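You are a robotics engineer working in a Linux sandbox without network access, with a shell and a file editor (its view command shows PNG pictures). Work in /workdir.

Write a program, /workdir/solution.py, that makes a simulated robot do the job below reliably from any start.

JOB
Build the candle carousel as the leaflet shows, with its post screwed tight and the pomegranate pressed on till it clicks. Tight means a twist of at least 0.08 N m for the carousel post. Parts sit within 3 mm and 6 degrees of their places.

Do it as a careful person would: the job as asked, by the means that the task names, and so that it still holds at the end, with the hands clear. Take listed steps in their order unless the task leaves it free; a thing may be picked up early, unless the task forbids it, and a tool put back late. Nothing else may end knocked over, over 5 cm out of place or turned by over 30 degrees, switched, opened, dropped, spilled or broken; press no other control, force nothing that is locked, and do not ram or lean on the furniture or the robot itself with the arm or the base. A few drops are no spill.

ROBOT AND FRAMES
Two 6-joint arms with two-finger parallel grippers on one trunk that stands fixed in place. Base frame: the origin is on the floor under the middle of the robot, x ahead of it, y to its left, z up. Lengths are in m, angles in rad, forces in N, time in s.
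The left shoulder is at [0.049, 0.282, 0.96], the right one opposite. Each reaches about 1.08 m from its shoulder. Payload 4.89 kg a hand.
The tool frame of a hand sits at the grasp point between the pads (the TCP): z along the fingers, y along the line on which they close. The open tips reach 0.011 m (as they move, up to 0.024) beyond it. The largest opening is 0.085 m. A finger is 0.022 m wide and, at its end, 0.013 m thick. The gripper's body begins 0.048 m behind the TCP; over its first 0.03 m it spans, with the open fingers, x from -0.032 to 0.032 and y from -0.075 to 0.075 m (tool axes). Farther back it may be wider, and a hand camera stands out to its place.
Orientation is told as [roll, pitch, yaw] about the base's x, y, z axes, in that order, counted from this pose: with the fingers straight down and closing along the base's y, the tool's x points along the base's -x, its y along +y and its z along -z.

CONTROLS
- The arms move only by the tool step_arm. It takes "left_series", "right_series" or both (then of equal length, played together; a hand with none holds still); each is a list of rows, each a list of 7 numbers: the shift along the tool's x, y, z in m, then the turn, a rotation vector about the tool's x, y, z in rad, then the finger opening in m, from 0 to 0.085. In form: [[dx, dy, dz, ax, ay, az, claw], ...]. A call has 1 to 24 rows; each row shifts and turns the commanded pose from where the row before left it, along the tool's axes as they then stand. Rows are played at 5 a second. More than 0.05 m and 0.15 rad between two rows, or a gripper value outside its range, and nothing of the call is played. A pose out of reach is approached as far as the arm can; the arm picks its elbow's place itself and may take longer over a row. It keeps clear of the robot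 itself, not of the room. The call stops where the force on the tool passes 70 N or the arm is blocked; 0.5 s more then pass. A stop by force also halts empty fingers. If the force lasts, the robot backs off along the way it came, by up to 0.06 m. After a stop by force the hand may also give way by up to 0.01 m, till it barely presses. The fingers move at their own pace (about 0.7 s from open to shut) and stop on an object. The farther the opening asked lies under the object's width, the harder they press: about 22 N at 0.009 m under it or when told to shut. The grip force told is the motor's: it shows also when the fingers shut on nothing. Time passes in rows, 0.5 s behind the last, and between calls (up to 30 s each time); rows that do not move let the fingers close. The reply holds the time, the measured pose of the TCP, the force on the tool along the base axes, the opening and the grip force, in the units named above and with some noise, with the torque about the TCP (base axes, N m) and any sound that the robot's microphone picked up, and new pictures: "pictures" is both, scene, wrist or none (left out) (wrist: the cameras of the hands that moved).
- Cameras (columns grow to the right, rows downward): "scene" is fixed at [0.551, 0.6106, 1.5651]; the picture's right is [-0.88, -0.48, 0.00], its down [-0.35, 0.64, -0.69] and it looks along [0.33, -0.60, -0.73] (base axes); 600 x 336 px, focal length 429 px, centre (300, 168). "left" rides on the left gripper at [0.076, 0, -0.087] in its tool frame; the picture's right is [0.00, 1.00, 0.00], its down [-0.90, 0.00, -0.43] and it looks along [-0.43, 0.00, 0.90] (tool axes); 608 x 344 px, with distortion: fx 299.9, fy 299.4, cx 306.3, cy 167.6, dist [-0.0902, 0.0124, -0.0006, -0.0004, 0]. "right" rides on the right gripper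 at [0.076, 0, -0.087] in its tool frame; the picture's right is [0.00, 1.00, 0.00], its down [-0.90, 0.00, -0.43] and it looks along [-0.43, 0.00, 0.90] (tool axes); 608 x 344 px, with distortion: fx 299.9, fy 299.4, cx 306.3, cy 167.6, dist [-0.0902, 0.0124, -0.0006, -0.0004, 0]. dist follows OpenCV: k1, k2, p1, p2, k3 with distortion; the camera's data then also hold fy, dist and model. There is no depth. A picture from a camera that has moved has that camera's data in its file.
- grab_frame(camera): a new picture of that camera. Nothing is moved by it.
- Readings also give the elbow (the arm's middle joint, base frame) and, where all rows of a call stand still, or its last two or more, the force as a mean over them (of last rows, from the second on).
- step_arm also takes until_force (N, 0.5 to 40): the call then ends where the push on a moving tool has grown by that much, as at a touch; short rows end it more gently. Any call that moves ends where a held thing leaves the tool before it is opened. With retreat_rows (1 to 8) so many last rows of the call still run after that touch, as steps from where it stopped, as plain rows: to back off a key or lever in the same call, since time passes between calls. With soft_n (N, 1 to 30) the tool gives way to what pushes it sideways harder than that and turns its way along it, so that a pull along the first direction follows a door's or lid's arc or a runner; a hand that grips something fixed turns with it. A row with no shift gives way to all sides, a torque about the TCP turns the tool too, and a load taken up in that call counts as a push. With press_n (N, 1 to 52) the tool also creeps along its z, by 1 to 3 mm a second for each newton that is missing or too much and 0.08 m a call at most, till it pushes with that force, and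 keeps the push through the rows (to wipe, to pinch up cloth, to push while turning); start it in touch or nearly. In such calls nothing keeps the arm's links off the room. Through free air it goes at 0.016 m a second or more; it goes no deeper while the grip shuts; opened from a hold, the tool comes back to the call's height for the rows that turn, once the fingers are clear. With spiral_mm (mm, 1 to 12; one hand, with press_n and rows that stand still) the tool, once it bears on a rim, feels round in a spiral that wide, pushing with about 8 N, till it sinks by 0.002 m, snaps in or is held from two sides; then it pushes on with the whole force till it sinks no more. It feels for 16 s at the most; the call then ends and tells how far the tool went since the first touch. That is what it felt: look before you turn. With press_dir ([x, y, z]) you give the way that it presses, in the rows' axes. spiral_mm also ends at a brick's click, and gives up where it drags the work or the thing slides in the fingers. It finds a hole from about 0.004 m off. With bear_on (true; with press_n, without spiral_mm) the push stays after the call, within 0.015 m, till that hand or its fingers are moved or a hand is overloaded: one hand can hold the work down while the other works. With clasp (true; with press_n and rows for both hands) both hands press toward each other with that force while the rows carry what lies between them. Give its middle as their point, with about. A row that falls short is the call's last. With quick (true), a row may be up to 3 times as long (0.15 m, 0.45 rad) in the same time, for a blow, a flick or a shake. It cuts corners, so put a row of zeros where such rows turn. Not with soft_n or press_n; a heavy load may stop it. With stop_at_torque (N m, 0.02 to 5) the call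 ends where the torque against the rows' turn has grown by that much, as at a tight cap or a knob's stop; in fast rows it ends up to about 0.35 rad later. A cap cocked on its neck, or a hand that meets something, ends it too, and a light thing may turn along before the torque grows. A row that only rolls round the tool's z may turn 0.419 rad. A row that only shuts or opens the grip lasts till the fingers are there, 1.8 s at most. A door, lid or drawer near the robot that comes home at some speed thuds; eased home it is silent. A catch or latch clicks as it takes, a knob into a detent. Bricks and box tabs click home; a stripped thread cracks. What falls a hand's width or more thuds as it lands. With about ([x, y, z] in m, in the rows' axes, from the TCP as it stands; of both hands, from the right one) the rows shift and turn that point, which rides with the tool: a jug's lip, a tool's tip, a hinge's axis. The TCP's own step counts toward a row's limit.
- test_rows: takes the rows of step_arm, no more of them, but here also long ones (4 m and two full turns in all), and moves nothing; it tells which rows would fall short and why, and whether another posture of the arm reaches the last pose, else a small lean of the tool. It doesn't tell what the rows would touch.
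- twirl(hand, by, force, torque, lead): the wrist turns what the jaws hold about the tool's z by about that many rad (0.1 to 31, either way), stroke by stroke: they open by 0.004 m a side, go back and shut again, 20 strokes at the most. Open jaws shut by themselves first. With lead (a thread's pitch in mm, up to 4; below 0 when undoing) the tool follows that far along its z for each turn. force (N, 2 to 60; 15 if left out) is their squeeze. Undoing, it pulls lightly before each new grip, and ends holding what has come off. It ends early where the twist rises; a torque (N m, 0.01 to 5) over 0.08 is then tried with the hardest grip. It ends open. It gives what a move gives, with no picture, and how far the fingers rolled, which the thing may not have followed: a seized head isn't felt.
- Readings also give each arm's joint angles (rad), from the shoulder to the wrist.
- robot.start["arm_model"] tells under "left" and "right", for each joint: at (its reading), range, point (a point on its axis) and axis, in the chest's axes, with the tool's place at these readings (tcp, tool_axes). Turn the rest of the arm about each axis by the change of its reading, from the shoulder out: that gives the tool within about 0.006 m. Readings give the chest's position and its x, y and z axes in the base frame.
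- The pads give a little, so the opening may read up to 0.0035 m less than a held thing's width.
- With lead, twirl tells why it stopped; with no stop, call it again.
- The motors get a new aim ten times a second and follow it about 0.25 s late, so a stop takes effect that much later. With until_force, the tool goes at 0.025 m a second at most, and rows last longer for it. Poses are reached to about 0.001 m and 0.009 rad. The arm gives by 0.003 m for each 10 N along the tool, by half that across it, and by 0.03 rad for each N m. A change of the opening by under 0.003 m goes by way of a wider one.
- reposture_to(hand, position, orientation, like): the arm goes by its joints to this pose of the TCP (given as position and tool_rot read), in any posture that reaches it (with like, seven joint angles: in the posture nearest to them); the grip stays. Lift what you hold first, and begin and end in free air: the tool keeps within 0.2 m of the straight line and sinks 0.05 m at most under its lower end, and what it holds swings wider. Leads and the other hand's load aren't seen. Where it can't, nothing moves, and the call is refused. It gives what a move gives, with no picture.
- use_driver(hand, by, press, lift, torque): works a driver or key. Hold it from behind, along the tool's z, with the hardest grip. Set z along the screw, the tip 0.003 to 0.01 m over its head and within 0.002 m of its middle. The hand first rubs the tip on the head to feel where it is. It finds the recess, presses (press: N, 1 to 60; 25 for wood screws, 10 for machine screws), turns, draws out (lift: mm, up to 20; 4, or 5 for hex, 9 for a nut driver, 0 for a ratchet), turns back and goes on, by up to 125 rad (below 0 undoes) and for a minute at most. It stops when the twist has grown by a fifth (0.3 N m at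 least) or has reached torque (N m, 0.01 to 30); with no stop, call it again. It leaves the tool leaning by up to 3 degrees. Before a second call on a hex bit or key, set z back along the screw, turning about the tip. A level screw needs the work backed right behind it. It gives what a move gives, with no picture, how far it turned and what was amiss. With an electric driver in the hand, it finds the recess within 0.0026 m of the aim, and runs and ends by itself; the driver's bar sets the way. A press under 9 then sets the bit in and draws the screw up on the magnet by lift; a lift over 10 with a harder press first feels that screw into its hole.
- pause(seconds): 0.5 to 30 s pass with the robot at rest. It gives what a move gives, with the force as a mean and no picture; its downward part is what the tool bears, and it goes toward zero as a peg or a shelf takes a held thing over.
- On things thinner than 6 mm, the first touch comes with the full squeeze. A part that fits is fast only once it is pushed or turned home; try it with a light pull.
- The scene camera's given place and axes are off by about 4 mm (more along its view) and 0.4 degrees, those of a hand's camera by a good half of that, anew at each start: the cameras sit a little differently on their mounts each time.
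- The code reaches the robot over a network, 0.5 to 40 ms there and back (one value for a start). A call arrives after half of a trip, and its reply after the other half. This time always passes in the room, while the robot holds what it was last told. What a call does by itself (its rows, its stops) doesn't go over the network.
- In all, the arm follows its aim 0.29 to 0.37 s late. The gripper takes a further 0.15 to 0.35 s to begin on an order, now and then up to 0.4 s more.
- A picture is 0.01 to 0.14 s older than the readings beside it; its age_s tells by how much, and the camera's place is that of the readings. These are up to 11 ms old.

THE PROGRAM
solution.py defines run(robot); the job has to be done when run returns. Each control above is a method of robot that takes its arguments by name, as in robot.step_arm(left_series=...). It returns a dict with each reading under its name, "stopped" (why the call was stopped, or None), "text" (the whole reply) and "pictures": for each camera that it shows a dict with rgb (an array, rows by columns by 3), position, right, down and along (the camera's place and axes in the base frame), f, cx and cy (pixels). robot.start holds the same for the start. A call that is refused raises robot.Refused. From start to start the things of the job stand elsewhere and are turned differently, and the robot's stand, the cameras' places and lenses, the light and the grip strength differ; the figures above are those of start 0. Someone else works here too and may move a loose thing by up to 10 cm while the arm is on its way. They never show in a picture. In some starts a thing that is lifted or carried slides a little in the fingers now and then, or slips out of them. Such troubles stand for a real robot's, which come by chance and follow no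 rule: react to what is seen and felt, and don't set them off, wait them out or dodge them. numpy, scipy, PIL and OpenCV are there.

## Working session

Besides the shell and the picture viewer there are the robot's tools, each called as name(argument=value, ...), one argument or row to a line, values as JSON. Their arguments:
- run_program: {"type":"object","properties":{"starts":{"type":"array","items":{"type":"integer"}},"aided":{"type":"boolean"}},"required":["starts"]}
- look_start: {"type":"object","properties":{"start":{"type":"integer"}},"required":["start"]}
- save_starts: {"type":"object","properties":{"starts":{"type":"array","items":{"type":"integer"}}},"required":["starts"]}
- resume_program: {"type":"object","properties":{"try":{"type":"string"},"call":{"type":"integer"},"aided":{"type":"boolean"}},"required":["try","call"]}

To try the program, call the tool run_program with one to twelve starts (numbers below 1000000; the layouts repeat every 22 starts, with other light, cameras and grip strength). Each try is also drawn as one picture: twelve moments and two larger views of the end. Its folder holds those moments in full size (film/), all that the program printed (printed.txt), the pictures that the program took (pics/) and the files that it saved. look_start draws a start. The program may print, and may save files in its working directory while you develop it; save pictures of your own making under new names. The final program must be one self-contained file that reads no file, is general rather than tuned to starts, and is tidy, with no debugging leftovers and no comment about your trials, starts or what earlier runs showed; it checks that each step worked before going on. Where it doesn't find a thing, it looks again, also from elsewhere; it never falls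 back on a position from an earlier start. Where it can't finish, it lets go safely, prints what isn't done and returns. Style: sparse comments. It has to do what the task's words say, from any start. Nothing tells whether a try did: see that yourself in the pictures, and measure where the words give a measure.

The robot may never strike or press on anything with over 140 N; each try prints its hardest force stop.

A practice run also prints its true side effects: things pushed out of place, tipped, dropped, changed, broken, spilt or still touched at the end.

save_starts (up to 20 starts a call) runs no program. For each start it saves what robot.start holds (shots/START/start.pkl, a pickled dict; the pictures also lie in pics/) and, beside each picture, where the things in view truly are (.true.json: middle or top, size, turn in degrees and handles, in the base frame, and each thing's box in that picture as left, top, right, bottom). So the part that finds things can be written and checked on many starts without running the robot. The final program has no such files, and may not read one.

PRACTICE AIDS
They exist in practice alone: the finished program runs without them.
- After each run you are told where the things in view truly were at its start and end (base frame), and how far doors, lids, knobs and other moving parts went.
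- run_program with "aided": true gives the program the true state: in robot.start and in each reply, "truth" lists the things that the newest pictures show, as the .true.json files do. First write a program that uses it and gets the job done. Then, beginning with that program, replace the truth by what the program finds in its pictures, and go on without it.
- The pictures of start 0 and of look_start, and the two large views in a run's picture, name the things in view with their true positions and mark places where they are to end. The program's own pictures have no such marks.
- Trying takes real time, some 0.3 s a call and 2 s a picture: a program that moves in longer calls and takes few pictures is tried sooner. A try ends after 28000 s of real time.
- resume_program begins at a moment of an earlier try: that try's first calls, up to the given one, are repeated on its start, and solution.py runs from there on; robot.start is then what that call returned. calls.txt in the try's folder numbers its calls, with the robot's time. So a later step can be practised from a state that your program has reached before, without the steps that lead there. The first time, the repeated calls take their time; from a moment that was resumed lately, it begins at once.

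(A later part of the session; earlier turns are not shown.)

View /workdir/v.png

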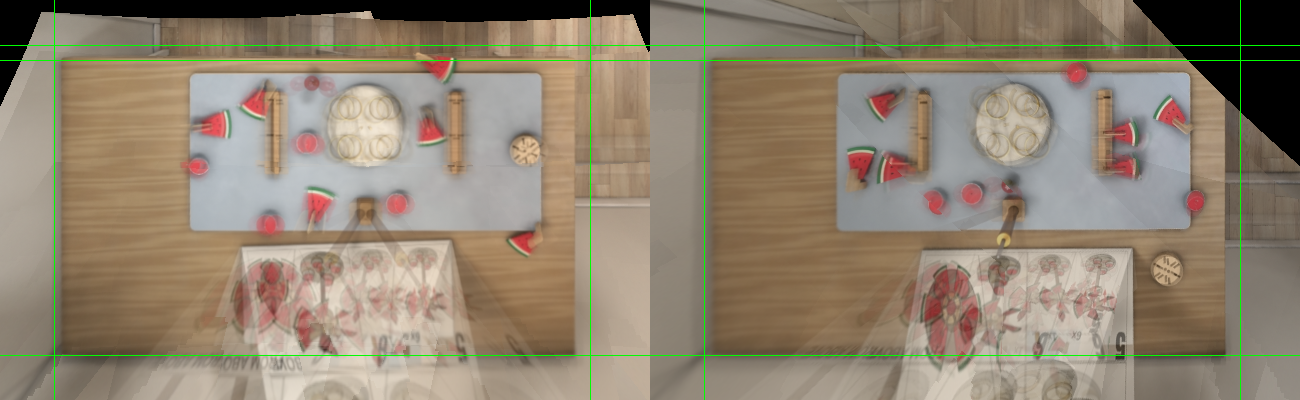

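```bash
cd /workdir; wc -l src/*; cat make.sh; cat sub.py; cat src/a_base.py src/b_shape.py
```

```text
  103 src/a_base.py
  132 src/b_shape.py
   62 src/c_parts.py
  160 src/d_kinds.py
  197 src/e_vision.py
  334 src/f_find.py
  180 src/g_arm.py
  157 src/h_plan.py
  394 src/i_job.py
 1719 total
#!/bin/bash
# make.sh [final] | make.sh dev [state.pkl] [extra.py]
cd /workdir
cat src/[a-y]_*.py > solution.py
if [ "$1" != final ]; then cat ex/harness.py >> solution.py
 if [ -n "$2" ] && [ "$2" != - ]; then echo "RESUME='$2'" >> solution.py; fi
 if [ -n "$3" ]; then cat $3 >> solution.py; fi
fi
python -m py_compile solution.py
def sub(f,a,b,n=1):
    f=f if f.startswith('/') else '/workdir/src/'+[x for x in __import__('os').listdir('/workdir/src') if x.startswith(f+'_')][0]
    s=open(f).read(); assert s.count(a)>=1,(f,a); assert n==0 or s.count(a)==1,(f,a,s.count(a)); open(f,'w').write(s.replace(a,b))
"""Builds the candle carousel: post, tealights, hub, vanes, pomegranate."""
import collections
import contextlib
import copy
import functools
import itertools
from operator import itemgetter

import cv2
import numpy as np
from scipy.linalg import block_diag
from scipy.ndimage import map_coordinates
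from scipy.spatial import ConvexHull, cKDTree
from scipy.spatial.transform import Rotation

MM = 1e-3
X, Y, Z = np.eye(3)
HANDS = ("left", "right")


# ---------------------------------------------------------------- poses

def unit(v):
    v = np.asarray(v, float)
    return v / np.maximum(np.linalg.norm(v, axis=-1, keepdims=True), 1e-12)


def dot(a, b):
    return (a * b).sum(-1)


def rot(v):
    return Rotation.from_rotvec(v).as_matrix()


def rotvec(R):
    return Rotation.from_matrix(R).as_rotvec()


def pose(p=(0, 0, 0), R=np.eye(3)):
    p, R = np.asarray(p, float), np.asarray(R, float)
    T = np.zeros(np.broadcast_shapes(p.shape[:-1], R.shape[:-2]) + (4, 4))
    T[..., :3, :3], T[..., :3, 3], T[..., 3, 3] = R, p, 1
    return T


def turn(v):
    return pose(R=rot(v))


def inv(T):
    Rt = np.swapaxes(T[..., :3, :3], -1, -2)
    return pose(-(Rt @ T[..., :3, 3:])[..., 0], Rt)


def apply(T, points):
    """Points (N, 3) or one point carried by one pose or by a stack of poses."""
    points = np.asarray(points, float)
    if points.ndim == 1:
        return T[..., :3, :3] @ points + T[..., :3, 3]
    return points @ np.swapaxes(T[..., :3, :3], -1, -2) + T[..., None, :3, 3]


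def align(a, b):
    """The least rotation that takes direction a to direction b."""
    axis = np.cross(a, b)
    angle = np.arctan2(np.linalg.norm(axis), np.dot(a, b))
    if np.linalg.norm(axis) < 1e-9:
        axis = np.cross(a, X if abs(a[0]) < 0.9 else Y)
    return rot(unit(axis) * angle)


def between(a, b):
    return np.arccos(np.clip(np.sum(unit(a) * unit(b), -1), -1, 1))


def gap(A, B):
    """Distance and angle between two poses."""
    return np.linalg.norm(A[:3, 3] - B[:3, 3]), np.linalg.norm(rotvec(A[:3, :3].T @ B[:3, :3]))


def blend(A, B, t):
    t = np.asarray(t, float)[:, None]
    return pose(A[:3, 3] + t * (B[:3, 3] - A[:3, 3]), A[:3, :3] @ rot(t * rotvec(A[:3, :3].T @ B[:3, :3])))


def circle(count):
    return np.arange(count) * 2 * np.pi / count

def raised(T, height):
    return pose(np.multiply.outer(height, Z)) @ T


def backed(T, distance):
    return T @ pose(np.multiply.outer(distance, -Z))


def nudge(T, centre, step):
    """T shifted by step[:3] and turned by step[3:] about `centre`, all in outer axes."""
    R = rot(step[3:])
    return pose(centre + step[:3] - R @ centre, R) @ T



# ---------------------------------------------------------------- shapes (given in mm)

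NONE, RED, GREEN, WHITE, WOOD, BRASS, WALNUT, METAL, MIRROR, DARK, MAT, BLACK, OTHER = range(13)


def prism(outline, low, high, axis=2):
    outline = np.asarray(outline, float)
    return np.vstack([np.insert(outline, axis, level, axis=1) for level in (low, high)]) * MM


def box(x0, x1, y0, y1, z0, z1):
    return prism([(x0, y0), (x1, y0), (x1, y1), (x0, y1)], z0, z1)


def lathe(*profile, sides=32):
    a = circle(sides)
    grow = 1 + (np.pi / sides) ** 2 / 3
    return np.vstack([np.c_[grow * r * np.cos(a), grow * r * np.sin(a), np.full(sides, z)]
                      for r, z in profile]) * MM


class Shape:
    """Convex solids, each given as (corners, colour) or as (corners, colour, solid it is a hole in)."""

    def __init__(self, solids):
        self.solids = solids
        self.colour = np.array([s[1] for s in solids])
        self.holes = [(k, s[2]) for k, s in enumerate(solids) if len(s) > 2]
        self.corners = np.vstack([s[0] for s in solids])
        planes, ends, sides, self.first = [], [], [], []
        seen = 0
        for solid in solids:
            hull = ConvexHull(solid[0])
            _, keep, face = np.unique(hull.equations.round(6) + 0.0, axis=0, return_index=True, return_inverse=True)
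            face = face.ravel() + len(planes)
            self.first.append(len(planes))
            planes += list(hull.equations[keep])
            i, k = np.nonzero(face[:, None] < face[hull.neighbors])
            ends.append(np.c_[hull.simplices[i, (k + 1) % 3], hull.simplices[i, (k + 2) % 3]] + seen)
            sides.append(np.c_[face[i], face[hull.neighbors[i, k]]])
            seen += len(solid[0])
        self.planes, self.ends, self.sides = np.array(planes), np.vstack(ends), np.vstack(sides)
        normals = self.planes[self.sides, :3]
        self.sharp = between(normals[:, 0], normals[:, 1]) > 0.6
        self.centre = (self.corners.min(0) + self.corners.max(0)) / 2
        self.half = self.corners.max(0) - self.centre
        self.radius = np.linalg.norm(self.corners - self.centre, axis=1).max()

    def distance(self, points):
        """A lower bound of each point's distance from the shape, negative inside."""
        each = np.maximum.reduceat(points @ self.planes[:, :3].T + self.planes[:, 3], self.first, axis=-1)
        for hole, solid in self.holes:
            each[..., solid] = np.maximum(each[..., solid], -each[..., hole])
            each[..., hole] = np.inf
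        return each.min(-1)

    def clearance(self, T, points, cap):
        """The least distance of the points from the shape at each of a stack of poses, up to `cap`."""
        least = np.full(len(T), cap)
        centres = apply(T, self.centre)
        reach = self.radius + cap
        points = points[((points > centres.min(0) - reach) & (points < centres.max(0) + reach)).all(1)]
        local = apply(inv(T).astype(np.float32), points)
        index, which = np.nonzero((np.abs(local - self.centre) < self.half + cap).all(-1))
        local = local[index, which]
        for (corners, colour, *parent), planes in zip(self.solids, np.split(self.planes, self.first[1:])):
            near = ((local > corners.min(0) - cap) & (local < corners.max(0) + cap)).all(1)
            if near.any() and not parent:
                np.minimum.at(least, index[near], (local[near] @ planes[:, :3].T + planes[:, 3]).max(1))
        return least

    def cloud(self, spacing):
        """Points on the shape, about `spacing` apart, corners and edges first."""
        a, b = self.corners[self.ends.T]
        steps = np.ceil(2 * np.linalg.norm(b - a, axis=1) / spacing).astype(int)
        points = [self.corners] + [np.linspace(p, q, n + 1) for p, q, n in zip(a, b, steps)]
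        for corners, *_ in self.solids:
            for p, q, r in corners[ConvexHull(corners).simplices]:
                steps = int(max(np.linalg.norm(q - p), np.linalg.norm(r - p)) * 2 / spacing) + 2
                points.append(np.linspace(p, np.linspace(q, r, steps), steps).reshape(-1, 3))
        points = np.vstack(points)
        points = points[np.unique(np.floor(points / spacing), axis=0, return_index=True)[1]]
        return points[np.abs(self.distance(points)) < 0.3 * MM]

    def samples(self, count):
        """Points, normals and colours on the visible faces, equally many of each colour."""
        rng, found = np.random.default_rng(0), []
        for corners, colour, *parent in self.solids:
            if parent and colour != DARK:
                continue
            hull = ConvexHull(corners)
            a, b, c = corners[hull.simplices].transpose(1, 0, 2)
            area = np.linalg.norm(np.cross(b - a, c - a), axis=1)
            face = rng.choice(len(area), int(area.sum() / MM ** 2 / 4), p=area / area.sum())
            points = np.einsum("nk,nkj->nj", rng.dirichlet((1, 1, 1), len(face)), corners[hull.simplices[face]])
            normals = hull.equations[face, :3]
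            depth = self.distance(points - 0.003 * MM * normals)
            seen = depth > 0.005 * MM if parent else np.abs(depth + 0.003 * MM) < 0.002 * MM
            found.append(np.c_[points, normals, np.full(len(face), colour)][seen])
        found = rng.permutation(np.vstack(found))
        found = np.vstack([found[found[:, 6] == colour][:count] for colour in set(self.colour)])
        return found[:, :3], found[:, 3:6], found[:, 6].astype(int)

    def cast(self, origin, rays):
        """Distance and colour of what each ray meets first."""
        slope = (rays @ self.planes[:, :3].T).astype(np.float32)
        slope[np.abs(slope) < 1e-9] = 1e-9
        t = -(self.planes[:, :3] @ origin + self.planes[:, 3]).astype(np.float32) / slope
        enter = np.maximum.reduceat(np.where(slope < 0, t, -np.inf), self.first, axis=1)
        leave = np.minimum.reduceat(np.where(slope > 0, t, np.inf), self.first, axis=1)
        colour = np.tile(self.colour, (len(rays), 1))
        for hole, solid in self.holes:
            inside = (enter[:, hole] <= enter[:, solid]) & (enter[:, solid] < leave[:, hole])
            enter[inside, solid] = leave[inside, hole]
            colour[inside, solid] = self.colour[hole]
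            enter[:, hole] = np.inf
        enter[(enter >= leave) | (enter < 0)] = np.inf
        nearest, every = enter.argmin(1), np.arange(len(rays))
        distance = enter[every, nearest]
        return distance, np.where(np.isfinite(distance), colour[every, nearest], NONE)

    def outline(self, origin, spacing):
        """Points along the creases and the silhouette, as corner pairs and fractions."""
        front = (self.planes[:, :3] @ origin + self.planes[:, 3] > 0)[self.sides]
        ends = self.ends[(front[:, 0] != front[:, 1]) | (front[:, 0] & self.sharp)]
        length = np.linalg.norm(self.corners[ends[:, 0]] - self.corners[ends[:, 1]], axis=1)
        total = np.cumsum(length)
        marks = np.arange(spacing / 2, total[-1], spacing)
        edge = np.searchsorted(total, marks)
        return ends[edge], (1 - (total[edge] - marks) / length[edge])[:, None]
```

```bash
cd /workdir; cat src/c_parts.py src/d_kinds.py
```

```text
# ---------------------------------------------------------------- the robot's hand and the parts

PIXEL = np.array([-0.5, -0.5])
OPEN = 0.085
CAMERA = pose((0.076, 0, -0.087), rot(-0.445 * Y) @ rot(np.pi / 2 * Z))
PAD_BIAS = pose((0, -0.16 * MM, -0.29 * MM), rot(-0.0012 * X))


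def fingertip(width):
    """How far the tips reach beyond the TCP."""
    return np.sqrt(0.0572 ** 2 - (width / 2 - 0.0054) ** 2) - 0.0325


@functools.lru_cache(None)
def gripper(millimetres, corner=0.1):
    h, tip = millimetres / 2, fingertip(millimetres * MM) / MM
    pad = [(-11, tip - 37.5), (11, tip - 37.5)] + [
        (s * (11 - corner + corner * np.cos(a)), tip - corner + corner * np.sin(a)) for a in circle(12)[:4] for s in (1, -1)]
    finger = [(h + 6.5, tip - 37.5), (h + 13, tip - 37.5), (h + 13, tip - 11), (h + 10.5, tip - 7.3), (h + 6.5, tip - 7.3)]
    knuckle = [(h + 1, tip - 38), (h + 12, tip - 37), (h + 33, tip - 46), (h + 33, tip - 57), (h + 1, tip - 52)]
    link = [(h + 1, tip - 46), (h + 15, tip - 46), (22, -78), (5, -78)]
    side = [(prism(pad, h, h + 1.4, 1), BLACK), (prism(pad, h + 1.4, h + 6.5, 1), METAL),
            (prism(finger, -7.3, 7.3, 0), BLACK), (prism(knuckle, -14, 14, 0), OTHER), (prism(link, -20, 20, 0), OTHER),
            (box(-15, 15, 58, 76, -98, -33), OTHER), (box(-15, 15, 30, 70, -98, -72), OTHER)]
    return Shape(side + [(corners * (1, -1, 1), colour) for corners, colour in side] + [
        (lathe((32, -62), (43, -80), (43, -200), sides=10), OTHER), (box(-62, -30, -20, 20, -150, -92), OTHER),
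        (apply(CAMERA, box(-17, 17, -17, 17, -34, 2)), OTHER), (box(30, 90, -10, 10, -140, -105), OTHER)])


def blade(radius, inset):
    a = np.linspace(-1, 1, 9) * np.radians(17.93)
    outline = [(31.33 + inset, s * (10.18 - inset)) for s in (1, -1)] + list(
        zip(radius * np.cos(a), (radius - 3 * inset) * np.sin(a)))
    return apply(BLADE, prism(outline, inset - 0.87, 0.87 - inset))


BLADE = pose((0, 0, 4.6 * MM), rot(np.radians(22.2) * X))
TAB = [(12, 0), (33, 0), (49.7, 4.6), (49.7, 15.5), (45.2, 20), (16.5, 20), (12, 15.5)]
PIP = np.array([(-2.8, 0), (0.2, 1.2), (1.6, 1), (2.3, 0), (1.6, -1), (0.2, -1.2)])
PIPS = [(65.9, 0), (63.2, 0.169), (63.2, -0.169), (47.8, 0.109), (47.8, -0.109)]
VANE = Shape([(prism(TAB, -1.25, 1.25, 1), WOOD), (box(12, 23.9, -1.25, 1.25, -12.8, 0.01), WOOD),
              (blade(78.78, 0), RED), (blade(83.55, 0.01), WHITE), (blade(90, 0.02), GREEN)]
             + [(apply(BLADE @ turn(a * Z), prism(PIP + (r, 0), 0.8, 0.9)), DARK) for r, a in PIPS])
HUB = Shape([(lathe((27.75, 0), (27.75, 18)), WOOD), (lathe((2.75, -0.01), (2.75, 18.01), sides=10), DARK, 0)]
            + [(box(11.6, 24.4, -1.9, 1.9, 4, 18.01) @ rot(a * Z).T, DARK, 0) for a in circle(6)])
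POST = Shape([(lathe((7.9, 1), (7.9, 124), sides=20), WALNUT), (lathe((8, 0), (8, 14), sides=20), BRASS),
              (lathe((8, 122.3), (8, 125), sides=20), BRASS), (lathe((2.4, 124), (2.4, 153), (0.5, 156.4), sides=10), METAL)])
TEALIGHT = Shape([(lathe((19, 0), (18.4, 16)), MIRROR), (lathe((18.3, 15.9), (18.41, 16.02)), RED)])
BALL = np.linspace(-1.35, 1.35, 10)
FINIAL = Shape([(lathe(*zip(13.55 * np.cos(BALL), 33.7 + 12.7 * np.sin(BALL)), sides=20), RED),
                (lathe((6.3, 0), (6.3, 9), (4.5, 23), sides=16), BRASS), (lathe((2.8, 44), (4.4, 52), sides=8), RED)])
RINGS = 51 * MM * np.c_[np.cos(circle(4) + np.pi / 4), np.sin(circle(4) + np.pi / 4), np.zeros(4)]
FOOT = Shape([(lathe((77, -14), (77, -2.2), (75, 0), sides=48), WHITE), (lathe((3, -1), (3, 10.4), sides=10), BRASS)]
             + [(lathe((23, -1), (23, 4), sides=24) + c, BRASS) for c in RINGS]
             + [(lathe((19.8, -2), (19.8, 4.01), sides=24) + c, BRASS, 2 + k) for k, c in enumerate(RINGS)]
             + [(lathe((40, -18), (40, -13), sides=6), WHITE)])
FIXTURES = [(box(-119.6, 39.4, s * 180 - 12.8, s * 180 + 12.8, -1, 18.4), WOOD) for s in (1, -1)] + [
    (box(90.8, 128.9, -19.2, 19.2, -1, 25), WOOD)]
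RACKS = Shape(FIXTURES)
BOARD = Shape([(box(-155.1, 155.1, -350.2, 350.2, -1.7, -0.7), MAT)] + FIXTURES)
LEAFLET = Shape([(prism([(0, 0), (193, 0), (120, 265)], -210, 210, 1), WHITE)])



# ---------------------------------------------------------------- grips, seats and sorts of parts

OVERHAND = rot(np.pi * X)
SPINS = turn(circle(180)[:, None] * Z)
SIGHTS = np.array([rot(2.4 * k * Z) @ (np.sqrt(1 - z * z), 0, z) for k, z in enumerate(np.linspace(-1, 1, 300))])
VANE_CLOUD = VANE.cloud(3 * MM)
PEG = np.array([0.018, 0, -0.0128])
DROOP = nudge(np.eye(4), VANE.centre, np.array([0, 0, 0, 0, 0.06, 0]))
THREAD = 0.004


class Grips:
    """Ways to take a part at one width: the tool's pose in the part's frame before and after closing, and a cost."""

    def __init__(self, width, margin, *ways):
        self.width, self.opening = width * MM, (width + 2 * margin) * MM
        self.before, self.after, self.cost = map(np.array, zip(*itertools.chain(*ways)))


def grasp(point, R, width, depth=5, aside=0):
    """The tool's pose with the pads' ends `depth` beyond a point (all in mm)."""
    return pose(np.multiply(point, MM) - R @ (aside * MM, 0, fingertip(width * MM) - depth * MM), R)


def round_grips(width, lowest, pitches, side=np.eye(4)):
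    for pitch in np.radians(pitches):
        aside = -5 * np.sign(pitch) * (abs(pitch) > 0.3)
        height = lowest + 5 * np.cos(pitch) + (11 - abs(aside)) * abs(np.sin(pitch))
        T = side @ grasp((0, 0, height), OVERHAND @ rot(pitch * Y), width, aside=aside)
        yield T, T, 0.5 * pitch ** 2


def disc_spares(shape, width, lowest):
    sides = np.eye(4), pose(2 * shape.centre, OVERHAND)
    return [Grips(width, 7, *(round_grips(width, lowest, range(-60, 91, 15), side) for side in sides))]


def stem_grips(height, width, depth, pitches, best=0.0):
    for pitch in np.radians(pitches):
        T = grasp((0, 0, height), OVERHAND @ rot(pitch * Y), width, depth)
        yield T, T, 0.6 * (pitch - best) ** 2 + 4 / depth


def clear_of_vane(T, opening):
    poses = backed(T, np.array([0, 0.006, 0.012, 0.03]))
    return gripper(round(opening)).clearance(poses, VANE_CLOUD, 0.002).min() > 0.0008


def tab_grips():
    """Grips on a vane's tab that keep clear of the hub; those that come askew right a lying vane as they close."""
    for x, pitch, flip in itertools.product((23, 30), np.radians((-30, -15, 0, 15, 30, 45)), (0, 1)):
        for z in range(8, 18):
            T = grasp((x, 0, z), rot(flip * np.pi * Z) @ OVERHAND @ rot(pitch * Y), 2.5)
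            if clear_of_vane(T, 15) and apply(T, gripper(3).corners)[:, 2].min() > 0.003:
                for skew in (0, 0.2, 0.4, 0.6):
                    before = nudge(T, 0.013 * Z, np.array([0, 0, 0, skew, 0, 0]))
                    yield before, T, pitch ** 2 + 1.5 * flip + 0.03 * z + 6 * skew ** 2
                break


def vane_spares(width, frame, line, points):
    """Grips on a vane from all round a closing line."""
    ways = [grasp(apply(frame, np.multiply(point, MM)) / MM, frame[:3, :3] @ align(Y, sign * line) @ rot(pitch * Y), width)
            for point in points for sign in (1, -1) for pitch in circle(24)]
    return Grips(width, 6, [(T, T, 0) for T in ways if clear_of_vane(T, width + 12)])


class Joint:
    """Where a sort of part sits on its base; how deep it goes in, its play at the mouth and its slack once in (mm)."""

    def __init__(self, base, seats, depth, play, slack, push):
        self.base, self.seats, self.push = base, seats, push
        self.depth, self.play, self.slack = depth * MM, np.multiply(play, MM), slack * MM


class Kind:
    """A sort of part. `rests` are the (roll, pitch) in which it is handy, `falls` others in which it may lie.

    A `patch` (colour, least and most mm2) or a `disc` (radius, thickness) betrays it; `twins` are moves that leave it
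    looking much the same; `par` is how well a picture usually bears it out. `spares` are grips to shift it with."""

    def __init__(self, name, shape, count, par, rests=((0, 0),), falls=(), patch=None, disc=None, twins=(),
                 joint=None, grips=None, spares=()):
        self.name, self.shape, self.count, self.par = name, shape, count, par
        self.patch, self.disc, self.twins = patch, disc, twins
        self.joint, self.grips, self.spares = joint, grips, spares
        self.lies = Rotation.from_euler("xy", [*rests, *falls], degrees=True).as_matrix()
        self.rests = self.lies[:len(rests)]
        self.cloud = shape.cloud(max(3 * MM, shape.radius / 18))
        self.points, normals, self.colours = shape.samples(30)
        facing = []
        for eye in shape.centre + 0.3 * SIGHTS:
            rays = self.points - eye
            seen = shape.cast(eye, unit(rays))[0] > np.linalg.norm(rays, axis=1) - MM
            facing.append(seen * np.abs(dot(unit(rays), normals)))
        self.facing = np.array(facing)


LEAFLETS = Kind("leaflet", LEAFLET, 1, 1)
FOOTS = Kind("foot", FOOT, 1, 0.38, disc=(0.077, 0.018), twins=[SPINS[:45]])
POSTS = Kind("post", POST, 1, 0.48, [(0, 0), (0, 90)], patch=(WALNUT, 500, 3000),
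             joint=Joint(FOOTS, pose([(0, 0, 0)]), 10.4, (1, 1), 5, push=8),
             grips=Grips(16, 10, stem_grips(110, 16, 14, range(-30, 31, 15)), stem_grips(110, 16, 5, (-60, -45, 45, 60))),
             spares=[Grips(16, 10, stem_grips(70, 16, 5, range(30, 151, 15), np.pi / 2),
                           stem_grips(70, 16, 5, range(-150, -29, 15), -np.pi / 2))])
TEALIGHTS = Kind("tealight", TEALIGHT, 4, 0.85, falls=[(0, 90), (0, 180)], patch=(RED, 60, 1500), disc=(0.019, 0.016),
                 joint=Joint(FOOTS, pose(RINGS), 4, (0.9, 0.9), 3, push=5),
                 grips=Grips(38, 7, round_grips(38, 6, (-30, -20, -10, 0, 10, 20, 30, 45, 60))),
                 spares=disc_spares(TEALIGHT, 38, 4))
HUBS = Kind("hub", HUB, 1, 0.82, falls=[(0, 90), (0, 180)], disc=(0.028, 0.018),
            twins=[SPINS[:30], pose(2 * HUB.centre, OVERHAND) @ SPINS[:30]],
            joint=Joint(POSTS, pose([0.125 * Z]), 31.4, (2, 2), 3, push=8),
            grips=Grips(55.5, 7, round_grips(55.5, 4, range(-30, 61, 15))), spares=disc_spares(HUB, 55.5, 4))
VANES = Kind("vane", VANE, 6, 0.77, [(-23, 14), (-23, 14), (-22, 5), (0, 4)], [(135, 0), (154, 16), (-81, -15), (-105, -18)],
             patch=(GREEN, 15, 900), twins=[BLADE @ turn([np.pi * X]) @ inv(BLADE)],
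             joint=Joint(HUBS, pose(0.018 * Z, rot(circle(6)[:, None] * Z)), 12.8, (1.3, 0.6), 5, push=5),
             grips=Grips(2.5, 6.25, tab_grips()),
             spares=[vane_spares(2.5, np.eye(4), Y, [(18, 0, 13), (30, 0, 15), (43, 0, 15), (18, 0, -7)]),
                     vane_spares(1.7, BLADE, Z, [(66, 12, 0), (66, -12, 0), (78, 0, 0)]),
                     vane_spares(37.7, np.eye(4), X, [(30.85, 0, 13), (30.85, 0, 15)])])
FINIALS = Kind("pomegranate", FINIAL, 1, 0.58, [(0, 0), (0, 77)], patch=(RED, 150, 900),
               joint=Joint(HUBS, pose([0.021 * Z]), 10.4, (2, 2), 4, push=10),
               grips=Grips(27, 7, stem_grips(33.7, 27, 8, range(-60, 61, 15), -0.3)),
               spares=[Grips(27, 7, stem_grips(33.7, 27, 8, range(-135, 136, 15)))])
STEPS = (POSTS, TEALIGHTS, HUBS, VANES, FINIALS)


def spun(kind, T, count=24):
    """For each of a stack of poses, those that are as good for a part of this kind."""
    return T[:, None] @ turn(circle(1 if kind is VANES else count)[:, None] * Z)


def offset(kind, A, B):
    """How far a part's ends lie apart between two poses; a round part's turn about its axis doesn't count."""
    ends = kind.shape.corners if kind is VANES else kind.shape.corners * Z
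    return np.linalg.norm(apply(A, ends) - apply(B, ends), axis=1).max()


class Thing:
    """A part at a pose: loose, `held` (its pose in the tool's frame), or in seat number `seat` of `base`."""

    def __init__(self, kind, T, merit=0.0):
        self.kind, self.shape, self.T, self.merit = kind, kind.shape, T, merit
        self.base = self.seat = self.held = None
        self.fast = False
        self.tries = 0
        self.tried = collections.Counter()

    @property
    def centre(self):
        return apply(self.T, self.shape.centre)

    def seated(self):
        """Its pose if it sits as it should, turned about its axis as it is now."""
        seat = raised(self.base.T @ self.kind.joint.seats[self.seat], THREAD * (not self.fast))
        if self.kind is VANES:
            return seat @ DROOP
        return pose(seat[:3, 3], align(self.T[:3, 2], seat[:3, 2]) @ self.T[:3, :3])
```

```bash
cd /workdir; cat src/e_vision.py
```

```text
# ---------------------------------------------------------------- pictures

EDGE_NOISE = 0.5
SWELL = 0.7


def ramp(v, low, high):
    return np.clip((v - low) / (high - low), 0, 1)


def colour_maps(rgb):
    """How well each pixel suits each colour class, from 0 to 1."""
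    log = np.log(cv2.GaussianBlur(rgb, (0, 0), 0.6) + 4)
    a, b = log[..., 0] - log[..., 1], log[..., 1] - log[..., 2]
    light = log.max(-1)
    plain = ramp(np.abs(a), 0.2, 0.1) * ramp(np.abs(b), 0.24, 0.14)
    maps = np.ones((OTHER + 1,) + a.shape, np.float32)
    maps[RED] = ramp(a - 1.2 * np.maximum(b, 0), 0.17, 0.42) * ramp(a, 0.22, 0.4)
    maps[GREEN] = ramp(-a, 0.08, 0.25) * ramp(b, -0.02, 0.12)
    maps[WHITE] = ramp(np.abs(a), 0.22, 0.1) * ramp(b, 0.33, 0.2) * ramp(b, -0.06, 0.02) * ramp(light, 4.0, 4.5)
    maps[BRASS] = ramp(b - np.maximum(a, 0.05), 0.13, 0.28) * ramp(a, -0.12, -0.02)
    maps[WOOD] = ramp(a + b, 0.13, 0.27) * ramp(a, 0.0, 0.08) * ramp(b, 0.03, 0.12) * ramp(a - b, 0.3, 0.15)
    maps[WALNUT] = ramp(a, 0.14, 0.26) * ramp(b, 0.03, 0.15) * ramp(a - b, 0.42, 0.25) * ramp(light, 5.05, 4.75)
    maps[METAL] = plain
    maps[MIRROR] = 1 - np.maximum(maps[RED], maps[GREEN])
    maps[MAT] = ramp(a + b, 0.16, 0.06) * ramp(a + b, -0.35, -0.25) * ramp(np.abs(a), 0.22, 0.14) * ramp(light, 3.9, 4.4)
    around = cv2.morphologyEx(light, cv2.MORPH_CLOSE, np.ones((13, 13), np.uint8))
    maps[DARK] = ramp(around - light, 0.1, 0.35)
    maps[BLACK] = ramp(light, 4.8, 4.3)
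    return maps


class View:
    """A picture with its camera; `cover` lists (shape, pose) of what may stand in front."""

    def __init__(self, picture, T, cover=()):
        self.rgb = np.asarray(picture["rgb"], np.float32)
        self.T = T
        self.focal = np.array([picture["f"], picture.get("fy", picture["f"])])
        self.middle = np.array([picture["cx"], picture["cy"]]) + PIXEL
        self.lens = np.array(picture.get("dist", np.zeros(5)), float)
        self.size = np.array(self.rgb.shape[1::-1])
        self.maps = colour_maps(self.rgb)
        self.cover = []
        self.block(*cover)

    def block(self, *cover):
        self.cover += cover
        pixels = np.stack(np.meshgrid(*(np.arange(2, n, 4) for n in self.size)), -1)
        hidden = self.covered(self.rays(pixels.reshape(-1, 2)), np.full(pixels.size // 2, np.inf))
        hidden = cv2.dilate(hidden.reshape(pixels.shape[:2]).astype(np.uint8), np.ones((3, 3), np.uint8))
        self.clear = cv2.resize(hidden, tuple(self.size), interpolation=cv2.INTER_NEAREST) == 0

    @property
    def eye(self):
        return self.T[:3, 3]

    def distort(self, q):
        k1, k2, p1, p2, k3 = self.lens
        x, y = q[..., 0], q[..., 1]
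        r = np.minimum(x * x + y * y, 2.5)
        return np.stack([x * k + 2 * p1 * x * y + p2 * (r + 2 * x * x),
                         y * k + p1 * (r + 2 * y * y) + 2 * p2 * x * y], -1)

    def project(self, points):
        q = (points - self.eye) @ self.T[:3, :3]
        return self.distort(np.clip(q[..., :2] / np.maximum(q[..., 2:], 1e-4), -3, 3)) * self.focal + self.middle

    def rays(self, pixels):
        goal = (np.asarray(pixels, float) - self.middle) / self.focal
        q = goal.copy()
        for _ in range(6):
            q += goal - self.distort(q)
        return unit(np.concatenate([q, np.ones(q.shape[:-1] + (1,))], -1)) @ self.T[:3, :3].T

    def onto(self, pixels, height):
        rays = self.rays(pixels)
        return self.eye + rays * (height - self.eye[2]) / np.minimum(rays[..., 2:], -1e-3)

    def inside(self, pixels, margin=0):
        return ((pixels >= margin) & (pixels <= self.size - 1 - margin)).all(-1)

    def sample(self, pixels):
        flat = pixels.reshape(-1, 2).T[::-1]
        planes = [map_coordinates(self.rgb[..., c], flat, order=1, mode="nearest") for c in range(3)]
        return np.stack(planes, -1).reshape(pixels.shape[:-1] + (3,))

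    def cell(self, pixels):
        u, v = np.moveaxis(np.clip(pixels + 0.5, 0, self.size - 1).astype(int), -1, 0)
        return v, u

    def shows(self, pixels):
        return self.inside(pixels) & self.clear[self.cell(pixels)]

    def suits(self, colour, pixels):
        return self.maps[(colour, *self.cell(pixels))]

    def cast(self, shape, T, rays):
        return shape.cast(apply(inv(T), self.eye), rays @ T[:3, :3])

    def covered(self, rays, distance, cover=()):
        hidden = np.zeros(len(rays), bool)
        for shape, T in [*self.cover, *cover]:
            to = apply(T, shape.centre) - self.eye
            near = ~hidden & (np.linalg.norm(np.cross(rays, to), axis=1) < shape.radius)
            if near.any():
                hidden[near] = self.cast(shape, T, rays[near])[0] < distance[near]
        return hidden


def match_edges(view, shape, T, reach, cover=(), swell=0.0, step=4.0):
    """Pairs the visible edges of a shape with the edges found within `reach` pixels of them."""
    origin = apply(inv(T), view.eye)
    ends, t = shape.outline(origin, step * np.linalg.norm(origin - shape.centre) / view.focal[0])
    a, b = shape.corners[ends[:, 0]], shape.corners[ends[:, 1]]
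    points = a + t * (b - a)
    at = view.project(apply(T, points))
    along = view.project(apply(T, points + 1e-4 * unit(b - a))) - at
    distance = np.linalg.norm(points - origin, axis=1)
    keep = view.inside(at, 3) & (np.linalg.norm(along, axis=1) * distance > 2.5e-5 * view.focal[0])
    ends, t, points, at, along, distance = (v[keep] for v in (ends, t, points, at, unit(along), distance))
    if not len(at):
        return None
    normal = along[:, ::-1] * (1, -1)
    probes = view.rays(at[:, None] + normal[:, None] * np.array([-2, -0.15, 0.15, 2])[:, None]).reshape(-1, 3)
    depth, colour = (v.reshape(-1, 4) for v in view.cast(shape, T, probes))
    colour[colour == MIRROR] = NONE
    beyond = depth[:, 1:3] - distance[:, None]
    keep = (beyond.max(1) > -3 * MM) & (np.abs(beyond).min(1) < 10 * MM)
    keep &= (colour[:, 0] == colour[:, 1]) & (colour[:, 2] == colour[:, 3]) & (colour != OTHER).all(1)
    keep &= (colour[:, 1] != colour[:, 2])
    keep &= ~view.covered(probes, np.repeat(distance, 4), cover).reshape(-1, 4).any(1)
    if keep.sum() < 3:
        return None
    ends, t, points, at, along, normal, colour = (v[keep] for v in (ends, t, points, at, along, normal, colour))

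    outward = 1.0 * (colour[:, 2] == NONE) - (colour[:, 1] == NONE)
    at = at + normal * outward[:, None] * swell
    offsets = np.arange(-reach - 2, reach + 2.1, 0.5)
    line = at[:, None] + normal[:, None] * offsets[:, None]
    profile = sum(view.sample(line + k * along[:, None]) for k in (-1, 0, 1)) / 3
    change = np.linalg.norm(profile[:, 6:-2] - profile[:, 2:-6], axis=-1)
    one, other = colour[:, 1:2], colour[:, 2:3]
    score = change / (change + 12)
    for own, facing, beside in ((one, other, line[:, :-8]), (other, one, line[:, 8:])):
        fits = np.where(own == NONE, 1 - 0.7 * view.suits(facing, beside), view.suits(own, beside))
        score = score * (0.1 + 0.9 * fits)
    peak = (change >= np.roll(change, 1, 1)) & (change >= np.roll(change, -1, 1))
    peak[:, [0, -1]] = False
    offsets = offsets[4:-4]
    best = np.clip((peak * score * np.exp(-0.5 * (offsets / reach) ** 2)).argmax(1), 1, len(offsets) - 2)
    every = np.arange(len(at))
    left, top, right = (change[every, best + k] for k in (-1, 0, 1))
    shift = offsets[best] + 0.5 * np.clip((right - left) / np.maximum(2 * (2 * top - left - right), 1e-3), -1, 1)
    return dict(view=view, ends=ends, t=t, points=points, normal=normal, found=at + normal * shift[:, None],
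                weight=(peak * score)[every, best], outward=outward)


def misfit(match, points):
    return ((match["view"].project(points) - match["found"]) * match["normal"]).sum(-1)


def spread(shift, tilt, axes=np.eye(3)):
    """Covariance of a pose from its standard deviations along and about some axes."""
    R = np.kron(np.eye(2), axes)
    return R @ np.diag(np.r_[np.ones(3) * shift, np.ones(3) * tilt] ** 2) @ R.T


def fit(shape, T, views, cover, doubt, reaches=(6, 4, 2.5, 2, 2)):
    """Lays a shape's edges on those in the pictures; gives the pose and the share and number of points found.

    Blur and reflections let a silhouette swell or shrink, so that is fitted too."""
    anchor, prior, swell = T, np.linalg.inv(block_diag(doubt, SWELL ** 2)), 0.0
    for reach in reaches:
        matches = [m for m in (match_edges(view, shape, T, reach, cover, swell) for view in views) if m]
        if not matches:
            return T, 0.0, 0
        centre = apply(T, shape.centre)
        r, J = [], []
        for m in matches:
            points = apply(T, m["points"])
            error = misfit(m, points)
            slope = np.stack([misfit(m, points + 1e-5 * e) - error for e in (X, Y, Z)], 1) / 1e-5
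            r.append(error + swell * m["outward"])
            J.append(np.c_[slope, np.cross(points - centre, slope), m["outward"]])
        r, J, weight = np.concatenate(r), np.vstack(J), np.concatenate([m["weight"] for m in matches])
        off = np.r_[centre - apply(anchor, shape.centre), rotvec(T[:3, :3] @ anchor[:3, :3].T), swell]
        step = np.zeros(7)
        for _ in range(5):
            w = weight / (1 + ((r + J @ step) / (reach / 4)) ** 2) / EDGE_NOISE ** 2
            step = -np.linalg.solve((J.T * w) @ J + prior, (J.T * w) @ r + prior @ off)
        T, swell = nudge(T, centre, step[:6]), swell + step[6]
    likely = 0.5 + 0.5 * MM * views[0].focal[0] / min(np.linalg.norm(view.eye - centre) for view in views)
    found = ramp(weight, 0.08, 0.3) * ramp(np.abs(r + J @ step), 1.2, 0.5) * ramp(abs(swell), 2 * likely, likely)
    return T, found.sum() / (len(found) + 2), found.sum()
```

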